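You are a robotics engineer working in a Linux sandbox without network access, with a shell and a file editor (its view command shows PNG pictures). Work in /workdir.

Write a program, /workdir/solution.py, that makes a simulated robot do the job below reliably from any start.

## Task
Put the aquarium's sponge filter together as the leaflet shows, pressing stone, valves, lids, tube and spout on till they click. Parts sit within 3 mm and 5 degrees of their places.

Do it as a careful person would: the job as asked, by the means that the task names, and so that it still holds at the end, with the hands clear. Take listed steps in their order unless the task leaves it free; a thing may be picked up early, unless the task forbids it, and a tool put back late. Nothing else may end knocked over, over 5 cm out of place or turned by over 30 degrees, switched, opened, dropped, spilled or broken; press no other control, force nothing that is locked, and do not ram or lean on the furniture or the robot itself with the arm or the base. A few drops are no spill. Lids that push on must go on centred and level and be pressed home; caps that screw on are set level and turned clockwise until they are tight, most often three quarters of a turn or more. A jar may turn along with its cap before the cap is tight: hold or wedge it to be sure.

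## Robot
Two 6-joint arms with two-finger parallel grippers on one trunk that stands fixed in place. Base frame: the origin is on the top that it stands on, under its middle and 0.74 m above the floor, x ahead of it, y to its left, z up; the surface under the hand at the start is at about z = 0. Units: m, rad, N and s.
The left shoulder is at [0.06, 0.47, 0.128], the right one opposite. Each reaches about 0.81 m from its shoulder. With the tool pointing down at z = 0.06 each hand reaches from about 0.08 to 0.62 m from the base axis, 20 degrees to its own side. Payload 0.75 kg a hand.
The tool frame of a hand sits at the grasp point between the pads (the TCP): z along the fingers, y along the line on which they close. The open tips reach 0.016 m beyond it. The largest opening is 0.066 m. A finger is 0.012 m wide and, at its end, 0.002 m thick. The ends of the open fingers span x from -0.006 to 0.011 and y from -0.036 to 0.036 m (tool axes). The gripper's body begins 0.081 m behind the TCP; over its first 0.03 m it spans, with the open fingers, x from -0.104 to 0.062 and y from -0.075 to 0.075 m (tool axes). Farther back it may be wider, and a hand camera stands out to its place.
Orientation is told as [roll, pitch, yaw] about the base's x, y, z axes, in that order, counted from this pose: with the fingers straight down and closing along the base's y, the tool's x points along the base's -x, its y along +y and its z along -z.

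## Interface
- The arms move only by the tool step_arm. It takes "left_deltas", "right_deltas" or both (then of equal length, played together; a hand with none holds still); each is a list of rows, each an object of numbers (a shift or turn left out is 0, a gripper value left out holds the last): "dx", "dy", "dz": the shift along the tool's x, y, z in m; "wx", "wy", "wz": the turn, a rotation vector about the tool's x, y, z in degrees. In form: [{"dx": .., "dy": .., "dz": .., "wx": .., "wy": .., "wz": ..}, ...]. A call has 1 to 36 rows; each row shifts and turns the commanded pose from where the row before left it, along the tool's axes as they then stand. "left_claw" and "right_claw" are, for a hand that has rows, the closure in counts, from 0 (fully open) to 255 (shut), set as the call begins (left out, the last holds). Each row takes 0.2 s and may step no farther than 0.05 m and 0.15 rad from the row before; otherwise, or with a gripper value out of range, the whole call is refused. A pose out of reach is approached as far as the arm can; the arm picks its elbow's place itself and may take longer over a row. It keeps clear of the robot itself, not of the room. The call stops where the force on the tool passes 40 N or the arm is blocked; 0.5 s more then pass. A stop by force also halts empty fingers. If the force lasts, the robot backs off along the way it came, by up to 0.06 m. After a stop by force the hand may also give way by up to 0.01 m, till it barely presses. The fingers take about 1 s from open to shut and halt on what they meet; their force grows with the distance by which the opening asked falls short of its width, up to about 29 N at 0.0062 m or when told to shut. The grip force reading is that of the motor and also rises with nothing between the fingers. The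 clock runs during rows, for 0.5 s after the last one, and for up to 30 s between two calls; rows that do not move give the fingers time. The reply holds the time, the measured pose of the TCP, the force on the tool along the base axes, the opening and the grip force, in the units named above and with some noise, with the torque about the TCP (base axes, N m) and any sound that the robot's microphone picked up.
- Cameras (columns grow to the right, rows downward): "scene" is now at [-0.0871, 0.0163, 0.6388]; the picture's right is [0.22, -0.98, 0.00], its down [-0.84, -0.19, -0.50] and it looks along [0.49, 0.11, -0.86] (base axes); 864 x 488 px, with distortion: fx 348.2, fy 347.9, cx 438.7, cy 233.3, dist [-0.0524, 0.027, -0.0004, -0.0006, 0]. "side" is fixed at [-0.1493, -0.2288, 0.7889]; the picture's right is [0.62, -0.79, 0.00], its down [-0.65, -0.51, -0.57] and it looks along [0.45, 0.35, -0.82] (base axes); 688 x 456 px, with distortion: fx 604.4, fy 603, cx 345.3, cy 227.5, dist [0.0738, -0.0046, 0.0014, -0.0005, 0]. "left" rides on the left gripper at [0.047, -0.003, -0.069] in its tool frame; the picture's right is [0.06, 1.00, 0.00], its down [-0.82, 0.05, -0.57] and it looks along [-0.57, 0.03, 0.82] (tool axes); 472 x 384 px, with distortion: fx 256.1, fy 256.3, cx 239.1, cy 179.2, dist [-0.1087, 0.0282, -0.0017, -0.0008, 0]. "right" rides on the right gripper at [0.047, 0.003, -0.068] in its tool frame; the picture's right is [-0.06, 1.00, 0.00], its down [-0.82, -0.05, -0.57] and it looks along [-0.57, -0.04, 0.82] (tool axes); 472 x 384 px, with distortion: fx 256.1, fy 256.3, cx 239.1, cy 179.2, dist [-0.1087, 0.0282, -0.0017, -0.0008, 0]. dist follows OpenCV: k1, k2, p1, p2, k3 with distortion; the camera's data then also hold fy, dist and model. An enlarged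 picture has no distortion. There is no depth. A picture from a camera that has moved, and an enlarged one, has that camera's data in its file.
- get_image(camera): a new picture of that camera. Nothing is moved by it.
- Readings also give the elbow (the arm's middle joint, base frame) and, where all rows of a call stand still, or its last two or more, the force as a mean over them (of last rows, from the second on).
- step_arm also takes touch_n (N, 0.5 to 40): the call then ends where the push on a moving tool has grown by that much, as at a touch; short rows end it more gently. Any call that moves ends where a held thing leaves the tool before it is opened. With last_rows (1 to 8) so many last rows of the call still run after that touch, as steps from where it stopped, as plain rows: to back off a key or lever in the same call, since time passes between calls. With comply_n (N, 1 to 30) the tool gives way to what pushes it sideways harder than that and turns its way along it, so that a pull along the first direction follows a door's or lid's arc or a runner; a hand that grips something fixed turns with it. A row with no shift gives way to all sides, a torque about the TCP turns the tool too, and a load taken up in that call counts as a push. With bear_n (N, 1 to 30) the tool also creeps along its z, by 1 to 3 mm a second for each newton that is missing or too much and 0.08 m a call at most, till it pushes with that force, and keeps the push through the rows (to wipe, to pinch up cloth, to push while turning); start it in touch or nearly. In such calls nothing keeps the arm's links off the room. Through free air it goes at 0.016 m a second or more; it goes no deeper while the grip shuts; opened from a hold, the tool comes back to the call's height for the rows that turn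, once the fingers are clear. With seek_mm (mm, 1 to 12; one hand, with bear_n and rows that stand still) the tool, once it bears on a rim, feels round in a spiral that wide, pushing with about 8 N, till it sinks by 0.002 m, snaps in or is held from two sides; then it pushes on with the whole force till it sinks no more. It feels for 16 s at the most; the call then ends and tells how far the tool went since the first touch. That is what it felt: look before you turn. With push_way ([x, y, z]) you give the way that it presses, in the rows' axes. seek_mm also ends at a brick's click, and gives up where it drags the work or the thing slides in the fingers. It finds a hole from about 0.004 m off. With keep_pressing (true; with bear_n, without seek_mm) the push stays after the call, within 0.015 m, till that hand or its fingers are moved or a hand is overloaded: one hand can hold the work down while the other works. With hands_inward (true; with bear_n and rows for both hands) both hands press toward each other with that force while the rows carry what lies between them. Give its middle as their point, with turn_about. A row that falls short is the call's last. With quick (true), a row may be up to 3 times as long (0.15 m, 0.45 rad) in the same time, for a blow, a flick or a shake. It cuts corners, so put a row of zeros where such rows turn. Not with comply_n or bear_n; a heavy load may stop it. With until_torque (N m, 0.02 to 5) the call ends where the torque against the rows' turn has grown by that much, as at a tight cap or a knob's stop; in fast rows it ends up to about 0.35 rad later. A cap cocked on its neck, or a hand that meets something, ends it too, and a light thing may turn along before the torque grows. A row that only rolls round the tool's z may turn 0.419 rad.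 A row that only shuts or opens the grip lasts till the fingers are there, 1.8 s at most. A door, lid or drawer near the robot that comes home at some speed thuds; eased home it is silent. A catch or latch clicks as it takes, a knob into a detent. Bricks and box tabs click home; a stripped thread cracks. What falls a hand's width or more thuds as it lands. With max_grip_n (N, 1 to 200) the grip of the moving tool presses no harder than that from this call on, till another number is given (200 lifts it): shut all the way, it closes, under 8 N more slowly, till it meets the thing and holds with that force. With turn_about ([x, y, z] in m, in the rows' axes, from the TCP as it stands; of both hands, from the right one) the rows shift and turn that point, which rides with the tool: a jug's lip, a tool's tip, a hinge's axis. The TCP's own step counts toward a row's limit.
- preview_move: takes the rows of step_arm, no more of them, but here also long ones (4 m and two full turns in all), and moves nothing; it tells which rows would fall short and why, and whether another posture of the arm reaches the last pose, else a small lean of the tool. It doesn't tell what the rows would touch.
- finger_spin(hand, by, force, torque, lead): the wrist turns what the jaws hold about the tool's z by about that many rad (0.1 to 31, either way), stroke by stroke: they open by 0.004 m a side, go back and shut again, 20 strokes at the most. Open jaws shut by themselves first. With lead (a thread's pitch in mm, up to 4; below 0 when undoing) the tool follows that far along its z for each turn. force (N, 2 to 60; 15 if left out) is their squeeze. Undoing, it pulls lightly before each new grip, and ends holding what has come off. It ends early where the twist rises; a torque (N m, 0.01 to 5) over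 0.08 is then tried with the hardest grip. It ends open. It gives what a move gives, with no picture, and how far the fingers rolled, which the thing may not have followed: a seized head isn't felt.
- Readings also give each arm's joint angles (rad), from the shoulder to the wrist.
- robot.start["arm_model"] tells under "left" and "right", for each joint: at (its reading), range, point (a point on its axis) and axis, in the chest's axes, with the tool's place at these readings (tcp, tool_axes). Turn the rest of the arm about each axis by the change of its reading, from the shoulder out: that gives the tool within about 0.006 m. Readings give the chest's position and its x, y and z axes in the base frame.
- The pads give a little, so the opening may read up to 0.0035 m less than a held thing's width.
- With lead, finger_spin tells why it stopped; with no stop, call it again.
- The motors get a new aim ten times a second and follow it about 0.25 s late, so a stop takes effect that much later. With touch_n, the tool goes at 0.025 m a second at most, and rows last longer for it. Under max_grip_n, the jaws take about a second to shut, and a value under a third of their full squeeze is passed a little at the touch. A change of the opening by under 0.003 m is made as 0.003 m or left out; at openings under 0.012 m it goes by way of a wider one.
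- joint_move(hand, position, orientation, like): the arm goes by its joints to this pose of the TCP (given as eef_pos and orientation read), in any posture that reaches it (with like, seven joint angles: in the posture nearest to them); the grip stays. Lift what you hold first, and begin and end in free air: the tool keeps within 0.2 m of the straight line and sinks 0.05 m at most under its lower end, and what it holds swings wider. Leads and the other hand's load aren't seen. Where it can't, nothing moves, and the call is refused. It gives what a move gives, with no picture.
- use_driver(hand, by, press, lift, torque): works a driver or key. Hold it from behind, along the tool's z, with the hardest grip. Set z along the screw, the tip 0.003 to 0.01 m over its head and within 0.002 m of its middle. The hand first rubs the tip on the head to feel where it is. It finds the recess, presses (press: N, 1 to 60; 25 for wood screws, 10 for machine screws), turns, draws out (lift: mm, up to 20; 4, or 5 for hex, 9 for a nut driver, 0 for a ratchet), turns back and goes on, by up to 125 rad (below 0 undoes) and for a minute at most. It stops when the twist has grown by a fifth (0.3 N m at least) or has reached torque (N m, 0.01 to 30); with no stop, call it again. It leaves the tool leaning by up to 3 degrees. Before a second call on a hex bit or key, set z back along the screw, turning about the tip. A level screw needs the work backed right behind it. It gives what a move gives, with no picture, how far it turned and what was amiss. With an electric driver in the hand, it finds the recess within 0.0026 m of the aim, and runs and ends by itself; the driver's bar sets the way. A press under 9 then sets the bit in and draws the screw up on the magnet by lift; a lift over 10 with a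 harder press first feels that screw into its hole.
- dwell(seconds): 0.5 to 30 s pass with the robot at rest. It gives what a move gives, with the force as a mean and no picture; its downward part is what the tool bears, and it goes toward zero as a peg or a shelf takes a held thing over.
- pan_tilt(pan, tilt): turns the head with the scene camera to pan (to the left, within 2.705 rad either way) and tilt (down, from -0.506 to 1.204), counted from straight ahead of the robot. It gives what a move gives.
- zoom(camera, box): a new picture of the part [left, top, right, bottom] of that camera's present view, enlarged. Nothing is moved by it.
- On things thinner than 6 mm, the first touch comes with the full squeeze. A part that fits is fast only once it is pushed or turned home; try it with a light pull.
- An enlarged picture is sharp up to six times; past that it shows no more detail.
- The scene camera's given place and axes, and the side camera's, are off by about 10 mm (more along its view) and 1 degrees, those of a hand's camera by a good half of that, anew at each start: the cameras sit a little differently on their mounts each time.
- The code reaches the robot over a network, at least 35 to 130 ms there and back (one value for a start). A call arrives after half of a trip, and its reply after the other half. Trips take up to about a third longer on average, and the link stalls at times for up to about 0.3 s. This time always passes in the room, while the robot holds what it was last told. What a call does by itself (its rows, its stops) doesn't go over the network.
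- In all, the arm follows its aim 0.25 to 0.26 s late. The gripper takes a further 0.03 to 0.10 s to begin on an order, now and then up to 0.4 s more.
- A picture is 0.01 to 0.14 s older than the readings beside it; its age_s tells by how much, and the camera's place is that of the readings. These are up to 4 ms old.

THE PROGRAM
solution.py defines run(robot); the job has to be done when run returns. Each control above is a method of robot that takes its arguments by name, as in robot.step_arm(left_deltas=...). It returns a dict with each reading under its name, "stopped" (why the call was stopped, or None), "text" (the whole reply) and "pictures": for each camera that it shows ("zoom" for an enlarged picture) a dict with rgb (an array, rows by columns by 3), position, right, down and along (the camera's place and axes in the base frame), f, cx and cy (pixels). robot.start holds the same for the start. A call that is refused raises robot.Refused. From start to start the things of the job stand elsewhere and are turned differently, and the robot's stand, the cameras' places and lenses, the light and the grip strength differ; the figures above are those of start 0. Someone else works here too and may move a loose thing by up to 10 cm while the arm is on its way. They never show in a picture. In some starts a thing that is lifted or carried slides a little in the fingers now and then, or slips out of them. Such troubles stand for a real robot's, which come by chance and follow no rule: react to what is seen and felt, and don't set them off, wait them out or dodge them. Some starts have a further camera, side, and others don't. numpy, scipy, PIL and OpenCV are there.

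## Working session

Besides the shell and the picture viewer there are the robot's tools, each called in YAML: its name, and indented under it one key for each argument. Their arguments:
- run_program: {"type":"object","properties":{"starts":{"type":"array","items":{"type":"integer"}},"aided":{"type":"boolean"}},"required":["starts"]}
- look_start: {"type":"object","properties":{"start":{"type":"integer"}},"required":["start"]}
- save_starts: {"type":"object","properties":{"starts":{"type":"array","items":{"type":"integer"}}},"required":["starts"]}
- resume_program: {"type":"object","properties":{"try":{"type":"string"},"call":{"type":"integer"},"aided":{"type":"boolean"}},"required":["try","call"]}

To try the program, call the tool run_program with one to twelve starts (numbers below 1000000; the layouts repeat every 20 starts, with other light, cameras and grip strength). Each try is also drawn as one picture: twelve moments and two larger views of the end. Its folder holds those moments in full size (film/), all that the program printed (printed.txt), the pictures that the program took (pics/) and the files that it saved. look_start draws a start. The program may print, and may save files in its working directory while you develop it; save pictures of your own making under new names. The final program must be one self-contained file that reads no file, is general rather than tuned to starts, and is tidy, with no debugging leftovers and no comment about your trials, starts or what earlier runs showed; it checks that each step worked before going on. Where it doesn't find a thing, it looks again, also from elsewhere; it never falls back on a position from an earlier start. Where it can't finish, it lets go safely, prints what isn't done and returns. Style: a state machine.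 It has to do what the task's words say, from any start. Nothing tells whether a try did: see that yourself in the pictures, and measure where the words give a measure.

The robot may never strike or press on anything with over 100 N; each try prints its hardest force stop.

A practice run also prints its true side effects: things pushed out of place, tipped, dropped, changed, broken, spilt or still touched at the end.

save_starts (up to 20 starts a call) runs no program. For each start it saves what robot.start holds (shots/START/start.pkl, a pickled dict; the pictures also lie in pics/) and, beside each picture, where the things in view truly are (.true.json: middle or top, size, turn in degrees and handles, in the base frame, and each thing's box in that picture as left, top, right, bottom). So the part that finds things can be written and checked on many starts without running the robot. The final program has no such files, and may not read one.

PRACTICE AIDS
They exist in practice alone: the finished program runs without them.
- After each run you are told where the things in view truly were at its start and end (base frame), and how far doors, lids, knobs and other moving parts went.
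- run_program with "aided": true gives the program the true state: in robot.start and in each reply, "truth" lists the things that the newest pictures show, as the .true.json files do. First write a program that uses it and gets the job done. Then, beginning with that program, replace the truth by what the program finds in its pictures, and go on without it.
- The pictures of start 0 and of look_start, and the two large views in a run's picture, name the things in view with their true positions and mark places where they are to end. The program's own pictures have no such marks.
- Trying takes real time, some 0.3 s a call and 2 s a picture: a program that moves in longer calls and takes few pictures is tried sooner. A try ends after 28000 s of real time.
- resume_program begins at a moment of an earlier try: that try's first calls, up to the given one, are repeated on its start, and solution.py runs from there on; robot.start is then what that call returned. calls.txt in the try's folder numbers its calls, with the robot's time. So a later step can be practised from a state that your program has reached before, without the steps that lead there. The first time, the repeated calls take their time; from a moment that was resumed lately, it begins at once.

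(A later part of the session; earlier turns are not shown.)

```bash
cd /workdir; cat src/25_parts.py src/26_kinds.py src/30_picture.py
```

```text
# ---------------------------------------------------------------------------
# The filter's parts (millimetres; origin in the middle of the underside)
# ---------------------------------------------------------------------------

CUP_OFFSET = 54.0
BARB_OFFSET = -33.0
TRAY_FLOOR = 4.0 * MM


def foot_shape():
    shape = Shape(2.5, GREEN)
    length, width, low, high, round_off = 85.8, 40.8, 1.25, 12.0, 3.95
    for level, side in itertools.product((low + round_off, high - round_off), (-1, 1)):
        shape.cylinder((-length, side * width, level), (length, side * width, level), round_off, ends=(0, 0))
        shape.cylinder((side * length, -width, level), (side * length, width, level), round_off, ends=(0, 0))
    core = np.array([length, width, (high - low) / 2 - round_off])
    shape.hull([np.multiply(corner, core + round_off * way) + (0, 0, (high + low) / 2)
                for corner in itertools.product((-1, 1), repeat=3) for way in np.eye(3)])
    for x in (-CUP_OFFSET, CUP_OFFSET):
        shape.post(high, 38, 24, 21.35, at=(x, 0))
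        shape.circle((x, 0, high), 21.35)
    shape.post(high, 35.9, 17, 13.65)
    shape.post(high, 23.5, 13.65, ends=(0, 1), sides=False)
    shape.post(23.5, 34, 1.4)
    shape.post(high, 24, 6.95, at=(0, BARB_OFFSET))
    shape.post(24, 32, 2.5, at=(0, BARB_OFFSET), ends=(1, 0))
    return shape


def tray_shape():
    shape = Shape(5.0)
    for quarter in range(4):
        side = turn(quarter * np.pi / 2 * UP)
        for reach, level in ((100.0, 12), (97.3, 12), (100.0, 0)):
            shape.line(side @ (-86, reach, level), side @ (86, reach, level))
        shape.hull([side @ (x, y, z) for x in (-97, 97) for y in (97.3, 100) for z in (0, 12)])
    return shape


def leaflet_shape():
    """The board leans back from its lower edge and faces -x."""
    def spot(left, up, behind=0):
        return turn((0, 30 * DEG, 0)) @ (behind, left, up)

    shape = Shape(10.0)
    for left, right, low, high in ((210, -210, 0, 300), (-58, -195, 13, 81)):
        corners = [spot(left, low), spot(right, low), spot(right, high), spot(left, high)]
        for start, end in zip(corners, corners[1:] + corners[:1]):
            shape.line(start, end)
    shape.spacing = 4 * MM
    for shape.paint, left, up, radius in ((BLACK, -85, 46, 18), (BLUE, -167, 46, 18), (GREEN, -126, 56, 22),
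                                          (GREEN, 150, 212, 12), (PALE, -20, 50, 16), (PALE, 190, 40, 16)):
        shape.coat(spot(left, up, -0.2), spot(left, up, -0.1), radius)
    for low in range(0, 300, 25):
        shape.hull([spot(*corner) for corner in itertools.product((-210, 210), (low, low + 25), (0, 4))])
    return shape


def stone_shape():
    shape = Shape(1.0, BLUE)
    shape.post(0.9, 29.2, 7.5, ends=(1, 0))
    shape.post(29.2, 30.1, 6.6, ends=(0, 1), sides=False)
    return shape


def air_valve_shape():
    shape = Shape(0.9, BLACK)
    shape.post(0, 25.5, 6.95)
    shape.post(25.5, 26.3, 5.95, ends=(0, 1), sides=False)
    shape.post(26.3, 32.5, 2.58, ends=(1, 0))
    shape.post(32.5, 34, 1.75, ends=(0, 1), sides=False)
    shape.cylinder((0, -6.8, 16.1), (0, -8.95, 16.1), 1.95, ends=(0, 0))
    shape.paint = PALE
    shape.cylinder((0, -8.95, 16.1), (0, -12, 16.1), 5)
    return shape


def check_valve_shape():
    shape = Shape(0.9, RED)
    shape.post(0.5, 27, 7)
    shape.post(27, 28.1, 6, ends=(0, 1), sides=False)
    shape.paint = PALE
    shape.post(11.9, 16.55, 7.3)
    shape.post(28.1, 35, 2.56, ends=(1, 0))
    shape.post(35, 37, 1.8, ends=(0, 1), sides=False)
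    return shape


def ceramic_shape():
    shape = Shape(2.0)
    shape.post(1.45, 34.3, 20)
    shape.post(34.3, 36, 18.5, 5.85, ends=(0, 1), sides=False)
    return shape


def lid_shape():
    shape = Shape(2.0, GREEN)
    shape.post(0, 20.95, 27)
    shape.post(20.95, 23.2, 20, ends=(0, 0), sides=False)
    shape.post(23.2, 88, 8, ends=(1, 0))
    shape.post(88, 95, 5, ends=(0, 1), sides=False)
    return shape


def sponge_shape(flutes, paint):
    shape = Shape(2.0, paint)
    shape.post(0, 65, 23.3, 9.12, ends=(0, 0), sides=False)
    shape.post(2.1, 63, 24.9, 9.12, ends=(0, 0), sides=False)
    shape.barrel((0, 0, 2.1), (0, 0, 63), 26.87)
    shape.circle((0, 0, 2.1), 27.0, flutes=flutes, depth=2.1)
    shape.circle((0, 0, 65), 25.6, flutes=flutes, depth=2.1)
    shape.circle((0, 0, 65), 9.12, flutes=flutes, depth=0.68)
    return shape


def tube_shape():
    shape = Shape(2.0)
    shape.post(0, 139, 12.55, ends=(1, 0))
    shape.post(139, 140, 11.86, 10.45, ends=(0, 1), sides=False)
    shape.circle((0, 0, 10.4), 12.55)
    shape.circle((0, 0, 16.6), 12.55)
    return shape


def spout_shape():
    shape = Shape(1.5, GREEN)
    shape.post(0, 18.1, 15.45)
    shape.post(18.1, 25.75, 12.43, ends=(1, 0))
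    shape.bend((0, -9.75, 25.75), np.array([0, 9.75, 0]), np.array([0, 0, 9.75]), 12.43)
    shape.cylinder((0, -9.75, 35.5), (0, -32.5, 35.5), 12.43, ends=(0, 1))
    return shape


def finger_shape(gap):
    """Both fingers in the tool's frame: the edges that the hand's camera sees, and their bulk."""
    shape = Shape(1.0)
    for side in (-1, 1):
        def spot(x, y, z):
            return x, side * (gap / MM / 2 + y), z

        near, far, outer = spot(8.95, 0.1, 15.84), spot(-0.83, 0, 15.5), spot(8.95, 1.8, 15.84)
        back, inner = spot(13.6, 12.6, -8), spot(-13.84, 3.6, -20)
        for start, end in ((near, far), (near, outer), (outer, back), (far, inner)):
            shape.line(start, end)
        shape.hull([near, far, outer, spot(-0.83, 1.8, 15.5), spot(19.8, 27, -40), spot(19.8, 5.6, -40),
                    spot(-21.2, 5.6, -40), spot(-21.2, 27, -40)])
        shape.hull([spot(x, y, z) for x, z in ((17, -22), (25, -38), (25, -65), (-22, -65), (-15, -22))
                    for y in (4, 32)])
    return shape


class Kind:
    """A sort of thing: its shape, and how it is held (millimetres, degrees)."""

    def __init__(self, name, shape, hold=0.0, width=0.0, soft=False, period=0.0, facing=None, ledge=0.0,
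                 straddle=0.0, rough=0.12):
        self.name, self.shape = name, shape
        self.hold = hold * MM        # height of the TCP over the underside
        self.width = width * MM      # between the pads
        self.soft = soft
        self.period = period * DEG   # turn after which it looks the same; 0 for a round thing
        self.facing = facing         # for a thing that has to point a certain way: the hand's best heading on it
        self.ledge = ledge * MM      # height of a face on which the fingertips can press it home
        self.straddle = straddle * MM   # how far apart they stay on it
        self.rough = rough           # by how much the shape may differ from the real thing
        self.corners = np.vstack(shape.lumps)
        self.middle = (self.corners.min(axis=0) + self.corners.max(axis=0)) / 2
        self.extent = np.linalg.norm(self.corners - self.middle, axis=1).max()
        self.height = self.corners[:, 2].max()
        self.radius = np.linalg.norm(self.corners[:, :2], axis=1).max()
        self.grain = max(self.extent / 22, 1.5 * MM)   # how coarsely it can be searched for

    def stances(self):
        """The poses in which it may stand at the origin."""
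        if self is LEAFLET:
            return [upright((0, 0, 0), yaw) for yaw in np.arange(-30, 31, 5) * DEG]
        count = int(self.period * self.radius / (2.5 * self.grain)) + 1
        return [upright((0, 0, 0), index * self.period / count) for index in range(count)]

    def distance(self, pose, other):
        """How far its corners are apart in the two poses."""
        return np.abs(carry(pose, self.corners) - carry(other, self.corners)).max()

    def fills(self, gap):
        """Whether shut fingers that stand so far apart can be holding it."""
        return 0.55 * self.width < gap < self.width + 3 * MM


FOOT = Kind("foot", foot_shape(), period=360)
TRAY = Kind("tray", tray_shape(), period=90, rough=2)
LEAFLET = Kind("leaflet", leaflet_shape(), period=360, rough=6)
STONE = Kind("air stone", stone_shape(), hold=30, width=14, ledge=30)
AIR_VALVE = Kind("air valve", air_valve_shape(), hold=24, width=13, period=360, facing=90, ledge=25)
CHECK_VALVE = Kind("check valve", check_valve_shape(), hold=24, width=13, ledge=27)
CERAMIC = Kind("ceramic block", ceramic_shape(), hold=44, width=39, ledge=36, straddle=20)
LID = Kind("strainer lid", lid_shape(), hold=43, width=16, ledge=24)
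SPONGE = dict(hold=56, width=50, soft=True, ledge=65, straddle=28, rough=0.3)
BLACK_SPONGE = Kind("black sponge", sponge_shape(8, BLACK), period=45, **SPONGE)
BLUE_SPONGE = Kind("blue sponge", sponge_shape(12, BLUE), period=30, **SPONGE)
TUBE = Kind("lift tube", tube_shape(), hold=112, width=24, ledge=140)
SPOUT = Kind("spout", spout_shape(), hold=22, width=30, period=360, facing=-90, ledge=18)


class Step:
    """One part of the leaflet and its place on the foot (millimetres).

    `play` is how far off it may be and still go in, `travel` its way from the rim of the close
    fit down to its seat, `depth` its way from where it could first touch anything.
    """

    def __init__(self, kind, seat, play, travel, depth=None, host=None, clicks=True):
        self.kind, self.host, self.clicks = kind, host, clicks
        self.seat = frame(np.multiply(seat, MM))
        self.play, self.travel, self.depth = play * MM, travel * MM, (depth or travel) * MM
        self.forces = range(4, 33, 4) if clicks else (3, 6)   # newtons, to be tried in turn
        self.part = None
        self.done = False

    def seated(self, part):
        """The pose on the foot of a part that is home, turned as it is."""
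        return self.seat @ upright((0, 0, 0), yaw_of(part.relative))

    def place(self, foot):
        """Where the part is to end: on the part that bears it, if there is one."""
        pose = foot.pose @ self.seat
        if self.host:
            pose[:3, 3] = carry(self.host.part.pose, self.seat[:3, 3] - self.host.seat[:3, 3])
        return pose


def leaflet():
    """The steps in their order. Knob and outlet point along the foot's -y, as their own -y do."""
    stone = Step(STONE, (0, 0, 26), 0.65, 8)
    air_valve = Step(AIR_VALVE, (0, BARB_OFFSET, 24), 0.65, 9)
    check_valve = Step(CHECK_VALVE, (0, BARB_OFFSET, 50), 0.65, 8, host=air_valve)
    sides = (-CUP_OFFSET, CUP_OFFSET)
    ceramics = [Step(CERAMIC, (x, 0, 12), 1.2, 26, clicks=False) for x in sides]
    lids = [Step(LID, (x, 0, 30), 0.8, 8, 18) for x in sides]
    sponges = [Step(kind, (x, 0, 53), 1.5, 65, 72, lid, clicks=False)
               for kind, x, lid in zip((BLACK_SPONGE, BLUE_SPONGE), sides, lids)]
    tube = Step(TUBE, (0, 0, 26), 0.9, 10, 30)
    spout = Step(SPOUT, (0, 0, 152), 0.8, 14, host=tube)
    return [stone, air_valve, check_valve, *ceramics, *lids, *sponges, tube, spout]


# ---------------------------------------------------------------------------
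# Pictures, and fitting a shape's edges to them
# ---------------------------------------------------------------------------

class Picture:
    """An undistorted picture and the pose of its camera."""

    BINS = 8
    CHANNELS = np.array([[0.3, 0.4, 0.3], [1.0, -1.0, 0.0], [0.35, 0.35, -0.7]], np.float32)

    def __init__(self, data, source=None):
        self.source = source
        self.rgb = np.ascontiguousarray(data["rgb"])
        self.size = np.array(self.rgb.shape[1::-1])
        self.focal = float(data["f"])
        self.centre = np.array([data["cx"], data["cy"]], float)
        axes = np.array([data["right"], data["down"], data["along"]], float).T
        self.pose = frame(data["position"], Rotation.from_matrix(axes).as_matrix())
        self.features = cv2.transform(self.rgb.astype(np.float32), self.CHANNELS)
        self._cache = {}

    @property
    def eye(self):
        return self.pose[:3, 3]

    def project(self, points):
        """Pixels and depths of the points."""
        local = (np.asarray(points, float) - self.eye) @ self.pose[:3, :3]
        depth = np.maximum(local[..., 2], 1e-3)
        return self.centre + self.focal * local[..., :2] / depth[..., None], depth

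    def rays(self, pixels):
        flat = (np.asarray(pixels, float) - self.centre) / self.focal
        return unit(np.concatenate([flat, np.ones_like(flat[..., :1])], axis=-1) @ self.pose[:3, :3].T)

    def on_level(self, pixels, height):
        rays = self.rays(pixels)
        return self.eye + rays * ((height - self.eye[2]) / rays[..., 2:])

    def contains(self, pixels, margin=3):
        return ((pixels >= margin) & (pixels <= self.size - 1 - margin)).all(axis=-1)

    def smoothed(self, blur):
        """The blurred colour channels, and the slope that the grain alone gives them."""
        if ("smooth", blur) not in self._cache:
            smooth = cv2.GaussianBlur(self.features, (0, 0), blur)
            slope = np.linalg.norm(smooth[::3, 2::3] - smooth[::3, :-2:3], axis=2) / 2
            self._cache["smooth", blur] = smooth, np.percentile(slope, 40) + 0.15 / blur
        return self._cache["smooth", blur]

    def edge_maps(self, shrink):
        """For each direction of the normal, how much of an edge lies near each (coarse) pixel."""
        if ("edges", shrink) not in self._cache:
            smooth, grain = self.smoothed(1.0 if shrink < 3 else 2.0)
            gx = cv2.Sobel(smooth, cv2.CV_32F, 1, 0, scale=0.125)
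            gy = cv2.Sobel(smooth, cv2.CV_32F, 0, 1, scale=0.125)
            xx, xy, yy = (gx * gx).sum(2), (gx * gy).sum(2), (gy * gy).sum(2)
            heading = 0.5 * np.arctan2(2 * xy, xx - yy)
            strength = (xx + yy) / (xx + yy + (5 * grain) ** 2)
            maps = []
            for index in range(self.BINS):
                fine = strength * np.cos(heading - np.float32(index * np.pi / self.BINS)) ** 8
                fine = cv2.blur(cv2.dilate(fine, np.ones((shrink | 1,) * 2, np.uint8)), (shrink | 1,) * 2)
                maps.append(fine[::shrink, ::shrink])
            self._cache["edges", shrink] = np.array(maps)
        return self._cache["edges", shrink]

    def paint_maps(self):
        """For each paint, how much each pixel looks like it."""
        if "paints" not in self._cache:
            rgb = cv2.GaussianBlur(self.rgb, (0, 0), 1.0).astype(np.float32)
            red, green, blue = np.moveaxis(rgb, 2, 0) / (rgb.sum(axis=2) + 15)
            light = rgb.max(axis=2) / np.percentile(rgb[::8, ::8].max(axis=2), 90)
            hues = np.clip([(green - np.maximum(red, blue) - 0.02) / 0.04,
                            (blue - red - 0.06) / 0.06, (red - green - 0.11) / 0.05], 0, 1)
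            plain, dark = 1 - hues.max(axis=0), np.clip((0.42 - light) / 0.12, 0, 1)
            self._cache["paints"] = np.array([*hues, plain * dark, (1 - hues[1:].max(axis=0)) * (1 - dark)])
        return self._cache["paints"]

    def edge_peaks(self, pixels, normals, reach, blur):
        """Offsets (pixels) and strengths (0 to 1) of the edges met along each normal."""
        smooth, grain = self.smoothed(blur)
        pitch = blur / 2
        steps = np.arange(-int(reach / pitch) - 3, int(reach / pitch) + 4) * pitch
        tangents = normals[:, ::-1] * [-1, 1]
        profile = 0
        for aside in (-1.5, 0, 1.5):
            spots = (pixels + aside * tangents)[:, None] + steps[:, None] * normals[:, None]
            profile = profile + cv2.remap(smooth, spots.astype(np.float32), None, cv2.INTER_LINEAR,
                                          borderMode=cv2.BORDER_REPLICATE)
        slope = np.linalg.norm(profile[:, 2:] - profile[:, :-2], axis=2) / (6 * pitch)
        before, middle, after = slope[:, :-2], slope[:, 1:-1], slope[:, 2:]
        bend = np.minimum(before - 2 * middle + after, -1e-6)
        offsets = steps[2:-2] + pitch * np.clip(0.5 * (before - after) / bend, -0.5, 0.5)
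        peak = (middle > before) & (middle >= after)
        return offsets, peak * middle ** 2 / (middle ** 2 + (4 * grain) ** 2)


class EdgeSamples:
    """The visible edge points of a posed shape in one picture."""

    def __init__(self, shape, pose, picture, blockers=()):
        own_eye = carry(inverse(pose), picture.eye)
        points, tangents = shape.outline(own_eye)
        world = carry(pose, points)
        pixels, depth = picture.project(world)
        keep = picture.contains(pixels) & (depth > 0.015)
        keep[keep] = ~shape.hides(own_eye, points[keep])
        keep[keep] = ~blocked(blockers, picture.eye, world[keep])
        ahead = picture.project(world + 1e-4 * tangents @ pose[:3, :3].T)[0] - pixels
        keep &= np.linalg.norm(ahead, axis=1) > 1.5e-5 * picture.focal / depth
        self.picture, self.kept = picture, keep
        self.world, self.pixels, self.depth = world[keep], pixels[keep], depth[keep]
        self.normals = unit(ahead[keep])[:, ::-1] * [-1, 1]
        self.scale = picture.focal / self.depth
        lean = -((self.pixels - picture.centre) * self.normals).sum(axis=1) / picture.focal
        self.push = np.c_[self.normals, lean] @ picture.pose[:3, :3].T
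        self.jacobian = np.c_[self.push, np.cross(self.world - pose[:3, 3], self.push)]

    def __len__(self):
        return len(self.pixels)

    @property
    def layers(self):
        """Which of the picture's edge maps belongs to each point."""
        return np.round(np.arctan2(self.normals[:, 1], self.normals[:, 0]) / np.pi * Picture.BINS).astype(int) % Picture.BINS

    def peaks(self, reach):
        """Edges near each point: offsets (metres at the point's depth) and strengths."""
        span = reach * np.median(self.scale)
        blur = 1.0 if span < 10 else 2.0
        offsets, strengths = self.picture.edge_peaks(self.pixels, self.normals, span, blur)
        best = np.argsort(-strengths, axis=1)[:, :5]
        return (np.take_along_axis(offsets, best, 1) / self.scale[:, None],
                np.take_along_axis(strengths, best, 1))


def painted_pixels(shape, pose, picture, blockers=()):
    """The paints and pixels of the shape's visible specks."""
    world = carry(pose, shape.specks)
    pixels = picture.project(world)[0]
    keep = picture.contains(pixels) & ~shape.hides(carry(inverse(pose), picture.eye), shape.specks)
    keep[keep] = ~blocked(blockers, picture.eye, world[keep])
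    return shape.paints[keep], pixels[keep]


def tint(shape, pose, picture, blockers=()):
    """The share of the shape's visible faces that has the right colour."""
    paints, pixels = painted_pixels(shape, pose, picture, blockers)
    columns, rows = pixels.round().astype(int).T
    return picture.paint_maps()[paints, rows, columns].mean() if len(paints) else 1.0


def blocked(blockers, eye, points):
    """Which points are hidden by any of the (shape, pose, margin) blockers."""
    hidden = np.zeros(len(points), bool)
    for shape, pose, margin in blockers:
        back = inverse(pose)
        hidden |= shape.hides(carry(back, eye), carry(back, points), margin)
    return hidden


class Fit:
    """A pose, its covariance, and the shares of its edges and of its paint that a picture bears out."""

    def __init__(self, pose, covariance, support=0.0, count=0, surprise=0.0):
        self.pose, self.covariance = pose, covariance
        self.support, self.count, self.surprise = support, count, surprise
        self.tint = 0.0

    @property
    def merit(self):
        return self.support + 0.3 * self.tint - self.surprise / (4.0 * max(self.count, 30))

    @property
    def credible(self):
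        return self.count >= 20 and self.support > 0.42 and self.tint > 0.25 and self.surprise < 45


def match_edges(offsets, strengths, expected, width):
    """The most credible edge for each point: its offset and its weight."""
    credit = strengths * np.exp(-0.5 * ((offsets - expected[:, None]) / width[:, None]) ** 2)
    best = credit.argmax(axis=1)[:, None]
    return np.take_along_axis(offsets, best, 1)[:, 0], np.take_along_axis(credit, best, 1)[:, 0]


def refine(shape, pose, prior, spread, picture, blockers, widths):
    """Move the pose till the shape's edges lie on the picture's edges.

    `prior` and `spread` are the pose expected and its covariance; `widths` are the
    distances (mm) over which edges attract, from pass to pass.
    """
    firmness = np.linalg.inv(spread)
    fit = Fit(pose, spread)
    for width in widths:
        samples = EdgeSamples(shape, pose, picture, blockers)
        if len(samples) < 4:
            return Fit(pose, spread)
        jacobian, ranges = samples.jacobian, np.maximum(width * MM, 0.8 / samples.scale)
        offsets, strengths = samples.peaks(3 * np.median(ranges))
        moved, step = twist_between(prior, pose), np.zeros(6)
        for _ in range(6):
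            seen, credit = match_edges(offsets, strengths, jacobian @ step, ranges)
            weighted = jacobian.T * (credit / (2 * ranges) ** 2)
            information = weighted @ jacobian + firmness
            step = np.linalg.solve(information, weighted @ seen - firmness @ moved)
        pose = nudged(pose, step)
        moved = twist_between(prior, pose)
        fit = Fit(pose, np.linalg.inv(information), credit.mean(), len(credit), moved @ firmness @ moved)
    fit.tint = tint(shape, pose, picture, blockers)
    return fit


def shift_scores(maps, layers, pixels, radius):
    """The mean of maps[layer] at the pixels, for each shift within the radius."""
    if not len(layers):
        return np.ones((2 * radius + 1,) * 2, np.float32)
    every = len(layers) // 200 + 1
    spots = np.round(pixels[::every]).astype(int)[:, :, None] + np.arange(-radius, radius + 1)
    columns, rows = (np.clip(spots[:, axis], 0, maps.shape[2 - axis] - 1) for axis in (0, 1))
    return maps[layers[::every, None, None], rows[:, :, None], columns[:, None, :]].mean(axis=0)


def summits(scores, count, apart):
    """Rows and columns of the highest separate peaks."""
    peak = scores >= cv2.dilate(scores, np.ones((2 * apart + 1,) * 2, np.uint8))
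    rows, columns = np.nonzero(peak & (scores > 0))
    order = np.argsort(-scores[rows, columns])[:count]
    return list(zip(rows[order], columns[order]))


def best_shifts(shape, pose, picture, blockers, maps, shrink, radius, count):
    """(score, shift in pixels) of the places nearby where the shape fits the edge and paint maps."""
    samples = EdgeSamples(shape, pose, picture, blockers)
    if len(samples) < 10:
        return []
    paints, pixels = painted_pixels(shape, pose, picture, blockers)
    scores = shift_scores(maps[0], samples.layers, samples.pixels / shrink, radius)
    scores *= 0.2 + shift_scores(maps[1], paints, pixels / shrink, radius)
    return [(scores[row, column], (np.array([column, row]) - radius) * shrink)
            for row, column in summits(scores, count, 2)]


def slide(shape, poses, picture, blockers, reach, count=3, grain=1.0 * MM):
    """Swing each pose about the camera to where it matches the picture; the best few results."""
    results = []
    for pose in poses:
        pixel, depth = picture.project(carry(pose, shape.points.mean(axis=0)))
        shrink = int(np.clip(round(grain * picture.focal / depth), 1, 6))
        radius = int(np.clip(reach * picture.focal / depth / shrink, 2, 70))
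        maps = picture.edge_maps(shrink), picture.paint_maps()[:, ::shrink, ::shrink]
        for score, shift in best_shifts(shape, pose, picture, blockers, maps, shrink, radius, count):
            swing = shortest_turn(picture.rays(pixel), picture.rays(pixel + shift))
            results.append((score, swung(pose, swing, picture.eye)))
    results.sort(key=lambda result: -result[0])
    return [pose for _, pose in results[:count]]


def trial_poses(shape, pose, spread, picture, limit=45):
    """Poses all over the spread that differ in how they look, rather than in where they appear."""
    samples, root = EdgeSamples(shape, pose, picture), np.linalg.cholesky(spread)
    if len(samples) < 10:
        return [pose]
    moves, shifts = samples.jacobian @ root, samples.normals / samples.scale[:, None]
    moves -= shifts @ np.linalg.lstsq(shifts, moves, rcond=None)[0]
    ways = np.linalg.svd(moves, full_matrices=False)[2]
    strides = max(1.2 * MM, 2 / np.median(samples.scale)) / (np.percentile(np.abs(moves @ ways.T), 85, axis=0) + 1e-9)
    strides *= max(1, 0.25 / strides.min())
    while True:
        axes = [np.arange(-count, count + 1) * stride for stride, count in zip(strides, (2.4 / strides).astype(int))]
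        grid = np.stack(np.meshgrid(*axes), axis=-1).reshape(-1, 6)
        grid = grid[np.linalg.norm(grid, axis=1) < 2.6]
        if len(grid) <= limit:
            return [nudged(pose, twist) for twist in grid @ ways @ root.T]
        strides *= 1.1


def locate(shape, prior, spread, picture, blockers):
    """The best fit of the shape within the spread about the prior pose."""
    middle = carry(prior, shape.points.mean(axis=0))
    sideways = np.array(across(unit(middle - picture.eye))) @ lever(middle - prior[:3, 3])[:3]
    reach = 3 * np.sqrt(np.linalg.eigvalsh(sideways @ spread @ sideways.T)[-1]) + 2 * MM
    trials = trial_poses(shape, prior, spread, picture)
    guesses = [prior] + slide(shape, trials, picture, blockers, reach, min(2 * len(trials), 7))
    rough = [refine(shape, guess, prior, spread, picture, blockers, (1.6, 1.0, 0.7, 0.4)) for guess in guesses]
    return refine(shape, max(rough, key=lambda fit: fit.merit).pose, prior, spread, picture, blockers, (0.3, 0.2, 0.2))
```

```bash
cd /workdir; cat src/40_chart.py src/50_arm.py
```

```text
# ---------------------------------------------------------------------------
# The chart: one Kalman filter over the things' poses and the cameras' errors
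# ---------------------------------------------------------------------------

class Chart:
    def __init__(self):
        self.covariance = np.zeros((0, 0))
        self.members = []
        self.things = []

    @property
    def known(self):
        return [thing for thing in self.things if thing.known]

    def enrol(self, member, spread):
        member.slot = slice(len(self.covariance), len(self.covariance) + 6)
        self.members.append(member)
        self.covariance = block_diag(self.covariance, spread)

    def forget(self, member, spread, keep=0.0):
        """Blend what is known of the member's six numbers into a fresh spread."""
        self.covariance[member.slot] *= keep
        self.covariance[:, member.slot] *= keep
        self.loosen(member, (1 - keep ** 2) * spread)

    def loosen(self, member, spread):
        self.covariance[member.slot, member.slot] += spread

    def columns(self, member, block):
        out = np.zeros((6, len(self.covariance)))
        out[:, member.slot] = block
        return out

    def blockers(self, thing, picture):
        """The other solids that stand near the line of sight to the thing."""
        found = picture.source.own_blockers()
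        aim = thing.middle - picture.eye
        for other in self.known:
            if other is not thing:
                toward = other.middle - picture.eye
                apart = np.arccos(np.clip(unit(aim) @ unit(toward), -1, 1))
                spans = thing.kind.extent / np.linalg.norm(aim) + other.kind.extent / np.linalg.norm(toward)
                if apart < 1.2 * spans:
                    joined = other.root is thing.root
                    found.append((other.kind.shape, other.pose, (-0.3 if joined else 0.5) * MM))
        return found

    def exposure(self, thing, picture):
        """The share of the thing's edges that the picture can show, things fixed to it aside."""
        whole = EdgeSamples(self.outfit(thing), thing.pose, picture)
        hidden = blocked(self.blockers(thing, picture), picture.eye, whole.world)
        inside = picture.contains(picture.project(thing.corners)[0]).mean()
        return inside * (1 - hidden.mean()) if len(whole) else 0.0

    def outfit(self, thing):
        """The shape of the thing with all that is fixed to it."""
        shape = Shape()
        shape.join(thing.kind.shape, np.eye(4))
        for rider in self.things:
            if rider.carrier is thing:
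                shape.join(rider.kind.shape, rider.relative)
        return shape

    def expectation(self, thing, picture):
        """How the errors move the thing in the picture, and the covariance that this gives."""
        origin = thing.pose[:3, 3]
        moves = thing.sensitivity(origin) - picture.source.sensitivity(origin)
        sight = thing.middle - picture.eye
        noise = scatter(thing.kind.rough, thing.kind.rough * MM / thing.kind.extent / DEG)
        noise[:3, :3] += np.outer(sight, sight) * 0.003 ** 2
        return moves, moves @ self.covariance @ moves.T + noise

    def match(self, thing, picture):
        """The best fit of the thing near where the chart has it."""
        picture.pose = picture.source.camera
        return locate(thing.shape, thing.pose, self.expectation(thing, picture)[1], picture,
                      self.blockers(thing, picture))

    def absorb(self, thing, picture, fit):
        moves, spread = self.expectation(thing, picture)
        gain = np.linalg.solve(spread, moves @ self.covariance).T
        correction = gain @ twist_between(thing.pose, fit.pose)
        self.covariance -= gain @ (spread - fit.covariance) @ gain.T
        self.covariance = (self.covariance + self.covariance.T) / 2
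        for member in self.members:
            member.correct(correction[member.slot])

    def observe(self, thing, picture, slack=None):
        """Find the thing in the picture and learn from it; if need be, with so much more slack."""
        fit = self.match(thing, picture)
        if slack is not None and (fit.support < 0.6 or fit.surprise > 20):
            before = self.covariance.copy()
            self.loosen(thing, slack)
            wider = self.match(thing, picture)
            if wider.credible and wider.merit > fit.merit + 0.04:
                fit = wider
            else:
                self.covariance = before
        if fit.credible:
            self.absorb(thing, picture[0], fit)
        return fit.credible


class Drift:
    """An unknown small twist between a reading and the truth."""

    def __init__(self, chart, spread):
        self.twist, self.spread = np.zeros(6), spread
        chart.enrol(self, spread)

    def correct(self, twist):
        self.twist = self.twist + twist


class Thing:
    """A thing that lies loose (no carrier), sits in a hand or sits on the foot."""

    def __init__(self, chart, kind):
        self.chart, self.kind = chart, kind
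        self.carrier, self.relative = None, np.eye(4)
        self.placed = False
        chart.enrol(self, scatter(1, 1))
        chart.things.append(self)

    def put(self, pose, spread, carrier=None):
        """Set the pose anew; pose and spread are told in the carrier's frame."""
        self.carrier, self.relative, self.placed = carrier, pose, True
        self.chart.forget(self, spread)

    def correct(self, twist):
        self.relative = nudged(self.relative, twist)

    @property
    def known(self):
        return self.placed and getattr(self.carrier, "known", True)

    @property
    def pose(self):
        return self.carrier.pose @ self.relative if self.carrier else self.relative

    @property
    def shape(self):
        """Its shape, which is narrower where a soft thing is held."""
        if not (self.kind.soft and isinstance(self.carrier, Arm)):
            return self.kind.shape
        give, pinch = np.interp(self.carrier.gap / self.kind.width, (0.67, 0.98), (0.4, 0.0)), self.relative[1, :3]
        return Squashed(self.kind.shape, np.eye(3) - give * np.outer(pinch, pinch))

    @property
    def root(self):
        return self.carrier or self

    @property
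    def middle(self):
        return carry(self.pose, self.kind.middle)

    @property
    def corners(self):
        return carry(self.pose, self.kind.corners)

    def sensitivity(self, point):
        """How the chart's errors move a frame that is fixed to the thing at this point."""
        own = lever(point - self.pose[:3, 3])
        if not self.carrier:
            return self.chart.columns(self, own)
        return self.chart.columns(self, own @ both(self.carrier.pose[:3, :3])) + self.carrier.sensitivity(point)


# ---------------------------------------------------------------------------
# The arm: kinematics and moves that allow for the joints' friction
# ---------------------------------------------------------------------------

class Kinematics:
    JOINTS = [0, 1, 3, 4, 5, 6]

    def __init__(self, start, side):
        model, chest = start["arm_model"][side], np.array(start["chest position"])
        self.home = np.array(model["at"])[self.JOINTS]
        self.limits = np.array(model["range"])[self.JOINTS]
        self.pivots = np.array(model["point"])[self.JOINTS] + chest
        self.axes = unit(np.array(model["axis"])[self.JOINTS])
        tool_axes = Rotation.from_matrix(np.array(model["tool_axes"]).T).as_matrix()
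        self.tool = frame(np.array(model["tcp"]) + chest, tool_axes)
        self.span = np.linalg.norm(self.pivots[[2, 4]] - self.pivots[[1, 2]], axis=1).sum()

    def forward(self, joints):
        """The tool's pose and its Jacobian."""
        chain, axes, pivots = np.eye(4), [], []
        for axis, pivot, angle in zip(self.axes, self.pivots, joints - self.home):
            axes.append(chain[:3, :3] @ axis)
            pivots.append(carry(chain, pivot))
            chain = chain @ swung(np.eye(4), turn(axis * angle), pivot)
        pose = chain @ self.tool
        return pose, np.vstack([np.cross(axes, pose[:3, 3] - pivots).T, np.array(axes).T])

    def solve(self, pose, near):
        """Joint angles for the pose, or None where it is out of reach."""
        joints = np.array(near, float)
        for _ in range(40):
            now, jacobian = self.forward(joints)
            error = twist_between(now, pose)
            if np.abs(error).max() < 1e-6:
                return joints
            step = np.linalg.solve(jacobian.T @ jacobian + 1e-7 * np.eye(6), jacobian.T @ error)
            joints += step * min(1.0, 0.4 / np.abs(step).max())
        return None

    def wrist(self, pose):
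        """The middle of the wrist, from the shoulder."""
        return carry(pose @ inverse(self.tool), self.pivots[4]) - self.pivots[1]

    def guess(self, pose):
        """Rough elbow-up joint angles for the pose."""
        wrist = self.wrist(pose)
        joints = np.array([np.arctan2(wrist[1], wrist[0]) * self.axes[0, 2], 0.0, 1.5, 0.0, 1.5, 0.0])
        roll = turn_vector(self.forward(joints)[0][:3, :3].T @ pose[:3, :3])[2]
        joints[5] = roll * (self.axes[5] @ self.tool[:3, 2])
        return joints

    def posture(self, pose, stretch=0.98):
        """Elbow-up joint angles for the pose, clear of the joints' limits; or None."""
        if not 0.17 < np.linalg.norm(self.wrist(pose)) < stretch * self.span:
            return None
        joints = self.solve(pose, self.guess(pose))
        if joints is None:
            return None
        joints[5] = wrap(joints[5])
        inside = (joints > self.limits[:, 0] + 0.05) & (joints < self.limits[:, 1] - 0.05)
        return joints if inside.all() and abs(joints[3]) < 1.2 and joints[4] > 0.25 else None


class Arm:
    """One arm, in the coordinates of its readings."""

    FRICTION = np.array([4.2, 8.8, 7.3, 3.2, 3.0, 4.0]) * 1e-3   # by how much each joint lags, rad
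    STIFFNESS = np.array([43, 265, 227, 10.4, 37, 10.4])         # N m a rad
    WIDEST = 0.066

    def __init__(self, robot, side):
        self.robot, self.side = robot, side
        self.kinematics = Kinematics(robot.start, side)
        self.lead = np.zeros(6)
        self.clicks = 0
        self.note(robot.start)

    def note(self, reply):
        """Take over the readings of a reply."""
        side = self.side
        axes = Rotation.from_euler("xyz", reply[side + "_orientation"]).as_matrix() @ TOOL_DOWN
        self.reading = frame(reply[side + "_eef_pos"], axes)
        coarse = np.array(reply[side + "_joint angles"])[Kinematics.JOINTS]
        fine = self.kinematics.solve(self.reading, coarse)
        self.joints = fine if fine is not None and np.abs(fine - coarse).max() < 0.02 else coarse
        self.gap = reply[side + "_finger_gap"]
        self.force = np.array(reply[side + "_ft_force"])
        self.stopped = reply["stopped"]
        self.clicks += "snap" in reply["text"] or "click" in reply["text"]
        self.reply = reply

    def call(self, rows, gap=None, **options):
        if gap is not None:
            options[self.side + "_claw"] = int(round(255 * np.clip(1 - gap / self.WIDEST, 0, 1)))
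        for first in range(0, len(rows), 36):
            self.note(self.robot.step_arm(**{self.side + "_deltas": rows[first:first + 36]}, **options))
            if self.stopped:
                break

    def rows(self, start, end):
        """Rows from one set of commanded joint angles to the next."""
        step = inverse(self.kinematics.forward(start)[0]) @ self.kinematics.forward(end)[0]
        shift, swing = step[:3, 3], turn_vector(step[:3, :3])
        if np.linalg.norm(shift) > 0.049 or np.linalg.norm(swing) > 0.148:
            return self.rows(start, (start + end) / 2) + self.rows((start + end) / 2, end)
        return [dict(zip(("dx", "dy", "dz", "wx", "wy", "wz"), map(float, np.r_[shift, swing / DEG])))]

    def line(self, start, end, stride):
        """Joint angles along a straight path between two sets of joint angles."""
        def unrolled(joints):
            return self.kinematics.forward(np.r_[joints[:5], 0.0])[0]

        first = unrolled(start)
        twist = twist_between(first, unrolled(end))
        swing = abs(end[5] - start[5]) + np.linalg.norm(twist[3:])
        count = int(max(1, np.ceil(np.linalg.norm(twist[:3]) / stride), np.ceil(swing / 0.135)))
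        path = []
        for share in np.arange(1, count) / count:
            blend = start + share * (end - start)
            joints = self.kinematics.solve(nudged(first, share * twist), np.r_[blend[:5], 0.0])
            usable = joints is not None and np.abs(joints[:5] - blend[:5]).max() < 0.8
            path.append(np.r_[joints[:5], joints[5] + blend[5]] if usable else blend)
        return path + [end]

    def drive(self, aims, rest=1, loaded=False, **options):
        """Command the joint angles one after the other. False if the call was stopped."""
        before, stages = self.joints, [self.joints + self.lead, *aims]
        self.call([row for pair in zip(stages, stages[1:]) for row in self.rows(*pair)] + [{}] * rest, **options)
        self.lead = np.zeros(6) if self.stopped else aims[-1] - self.joints
        if not loaded:
            moved = self.joints - before
            slid = np.clip((np.abs(moved) - 1.5e-3) / 4e-3, 0, 0.4) * (np.sign(moved) == np.sign(self.lead))
            self.lead += slid * (np.sign(moved) * self.FRICTION - self.lead)
            self.lead = np.clip(self.lead, -self.FRICTION - 1e-3, self.FRICTION + 1e-3)
        return not self.stopped

    def follow(self, path, rest=1, **options):
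        """Move through the joint angles, leading each joint by its friction. False if stopped."""
        for first in range(0, len(path), 22):
            lead, before, aims = self.lead, self.joints, []
            for joints in path[first:first + 22]:
                change = joints - before
                lead = lead + np.clip(np.abs(change) / 6e-4, 0, 1) * (np.sign(change) * self.FRICTION - lead)
                aims.append(joints + lead)
                before = joints
            if not self.drive(aims, rest, **options):
                return False
        return True

    def jog(self, change, loaded=False):
        """Turn some joints a little while the others rest in the middle of their play."""
        aim = self.joints + np.sign(change) * self.FRICTION
        return self.drive([aim + change / 2, aim + change], loaded=loaded)

    def shoulder_dip(self, joints, depth):
        """The turn of the shoulder alone that lowers the tool so far: the steadiest way down."""
        return np.eye(6)[1] * -depth / self.kinematics.forward(joints)[1][2, 1]

    def bear(self, joints, force, rows=2):
        """Aim at the joint angles, and past them by what it takes to press straight down so hard."""
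        pose, jacobian = self.kinematics.forward(joints)
        sinking = np.linalg.solve(jacobian, np.r_[-UP, 0, 0, 0])
        to_wrist = self.kinematics.wrist(pose) + self.kinematics.pivots[1] - pose[:3, 3]
        torques = (lever(to_wrist) @ jacobian)[2] * -force
        drag = np.clip(sinking, -1, 1) * self.FRICTION * (0, 1, 1, 0, 0.6, 0) * (force > 0)
        aim = joints + drag + torques / self.STIFFNESS
        return self.drive(np.linspace(self.joints + self.lead, aim, rows + 1)[1:], loaded=True)

    def trim(self, goal, point, give):
        """Work a point of the tool to where the goal's joint angles put it, moving as few of
        the sticky joints as will do. `give` is the twist that is good enough."""
        target, weights = self.kinematics.forward(goal)[0] @ frame(point), 1 / np.asarray(give)
        for _ in range(14):
            now, jacobian = self.kinematics.forward(self.joints)
            error = weights * twist_between(now @ frame(point), target)
            if np.linalg.norm(error[:2]) < 1 and np.abs(error[2:]).max() < 1:
                return True
            jacobian = weights[:, None] * (lever(now[:3, :3] @ point) @ jacobian)
            options = []
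            for chosen in itertools.islice(itertools.product((False, True), repeat=6), 1, None):
                change, chosen = np.zeros(6), np.array(chosen)
                used = jacobian[:, chosen]
                change[chosen] = np.linalg.solve(used.T @ used + 1e2 * np.eye(chosen.sum()), used.T @ error)
                cost = np.sum((jacobian @ change - error) ** 2) + np.sum((used * 0.7e-3) ** 2)
                options.append((cost, change))
            if not self.jog(min(options, key=lambda option: option[0])[1]):
                break
        return False
```

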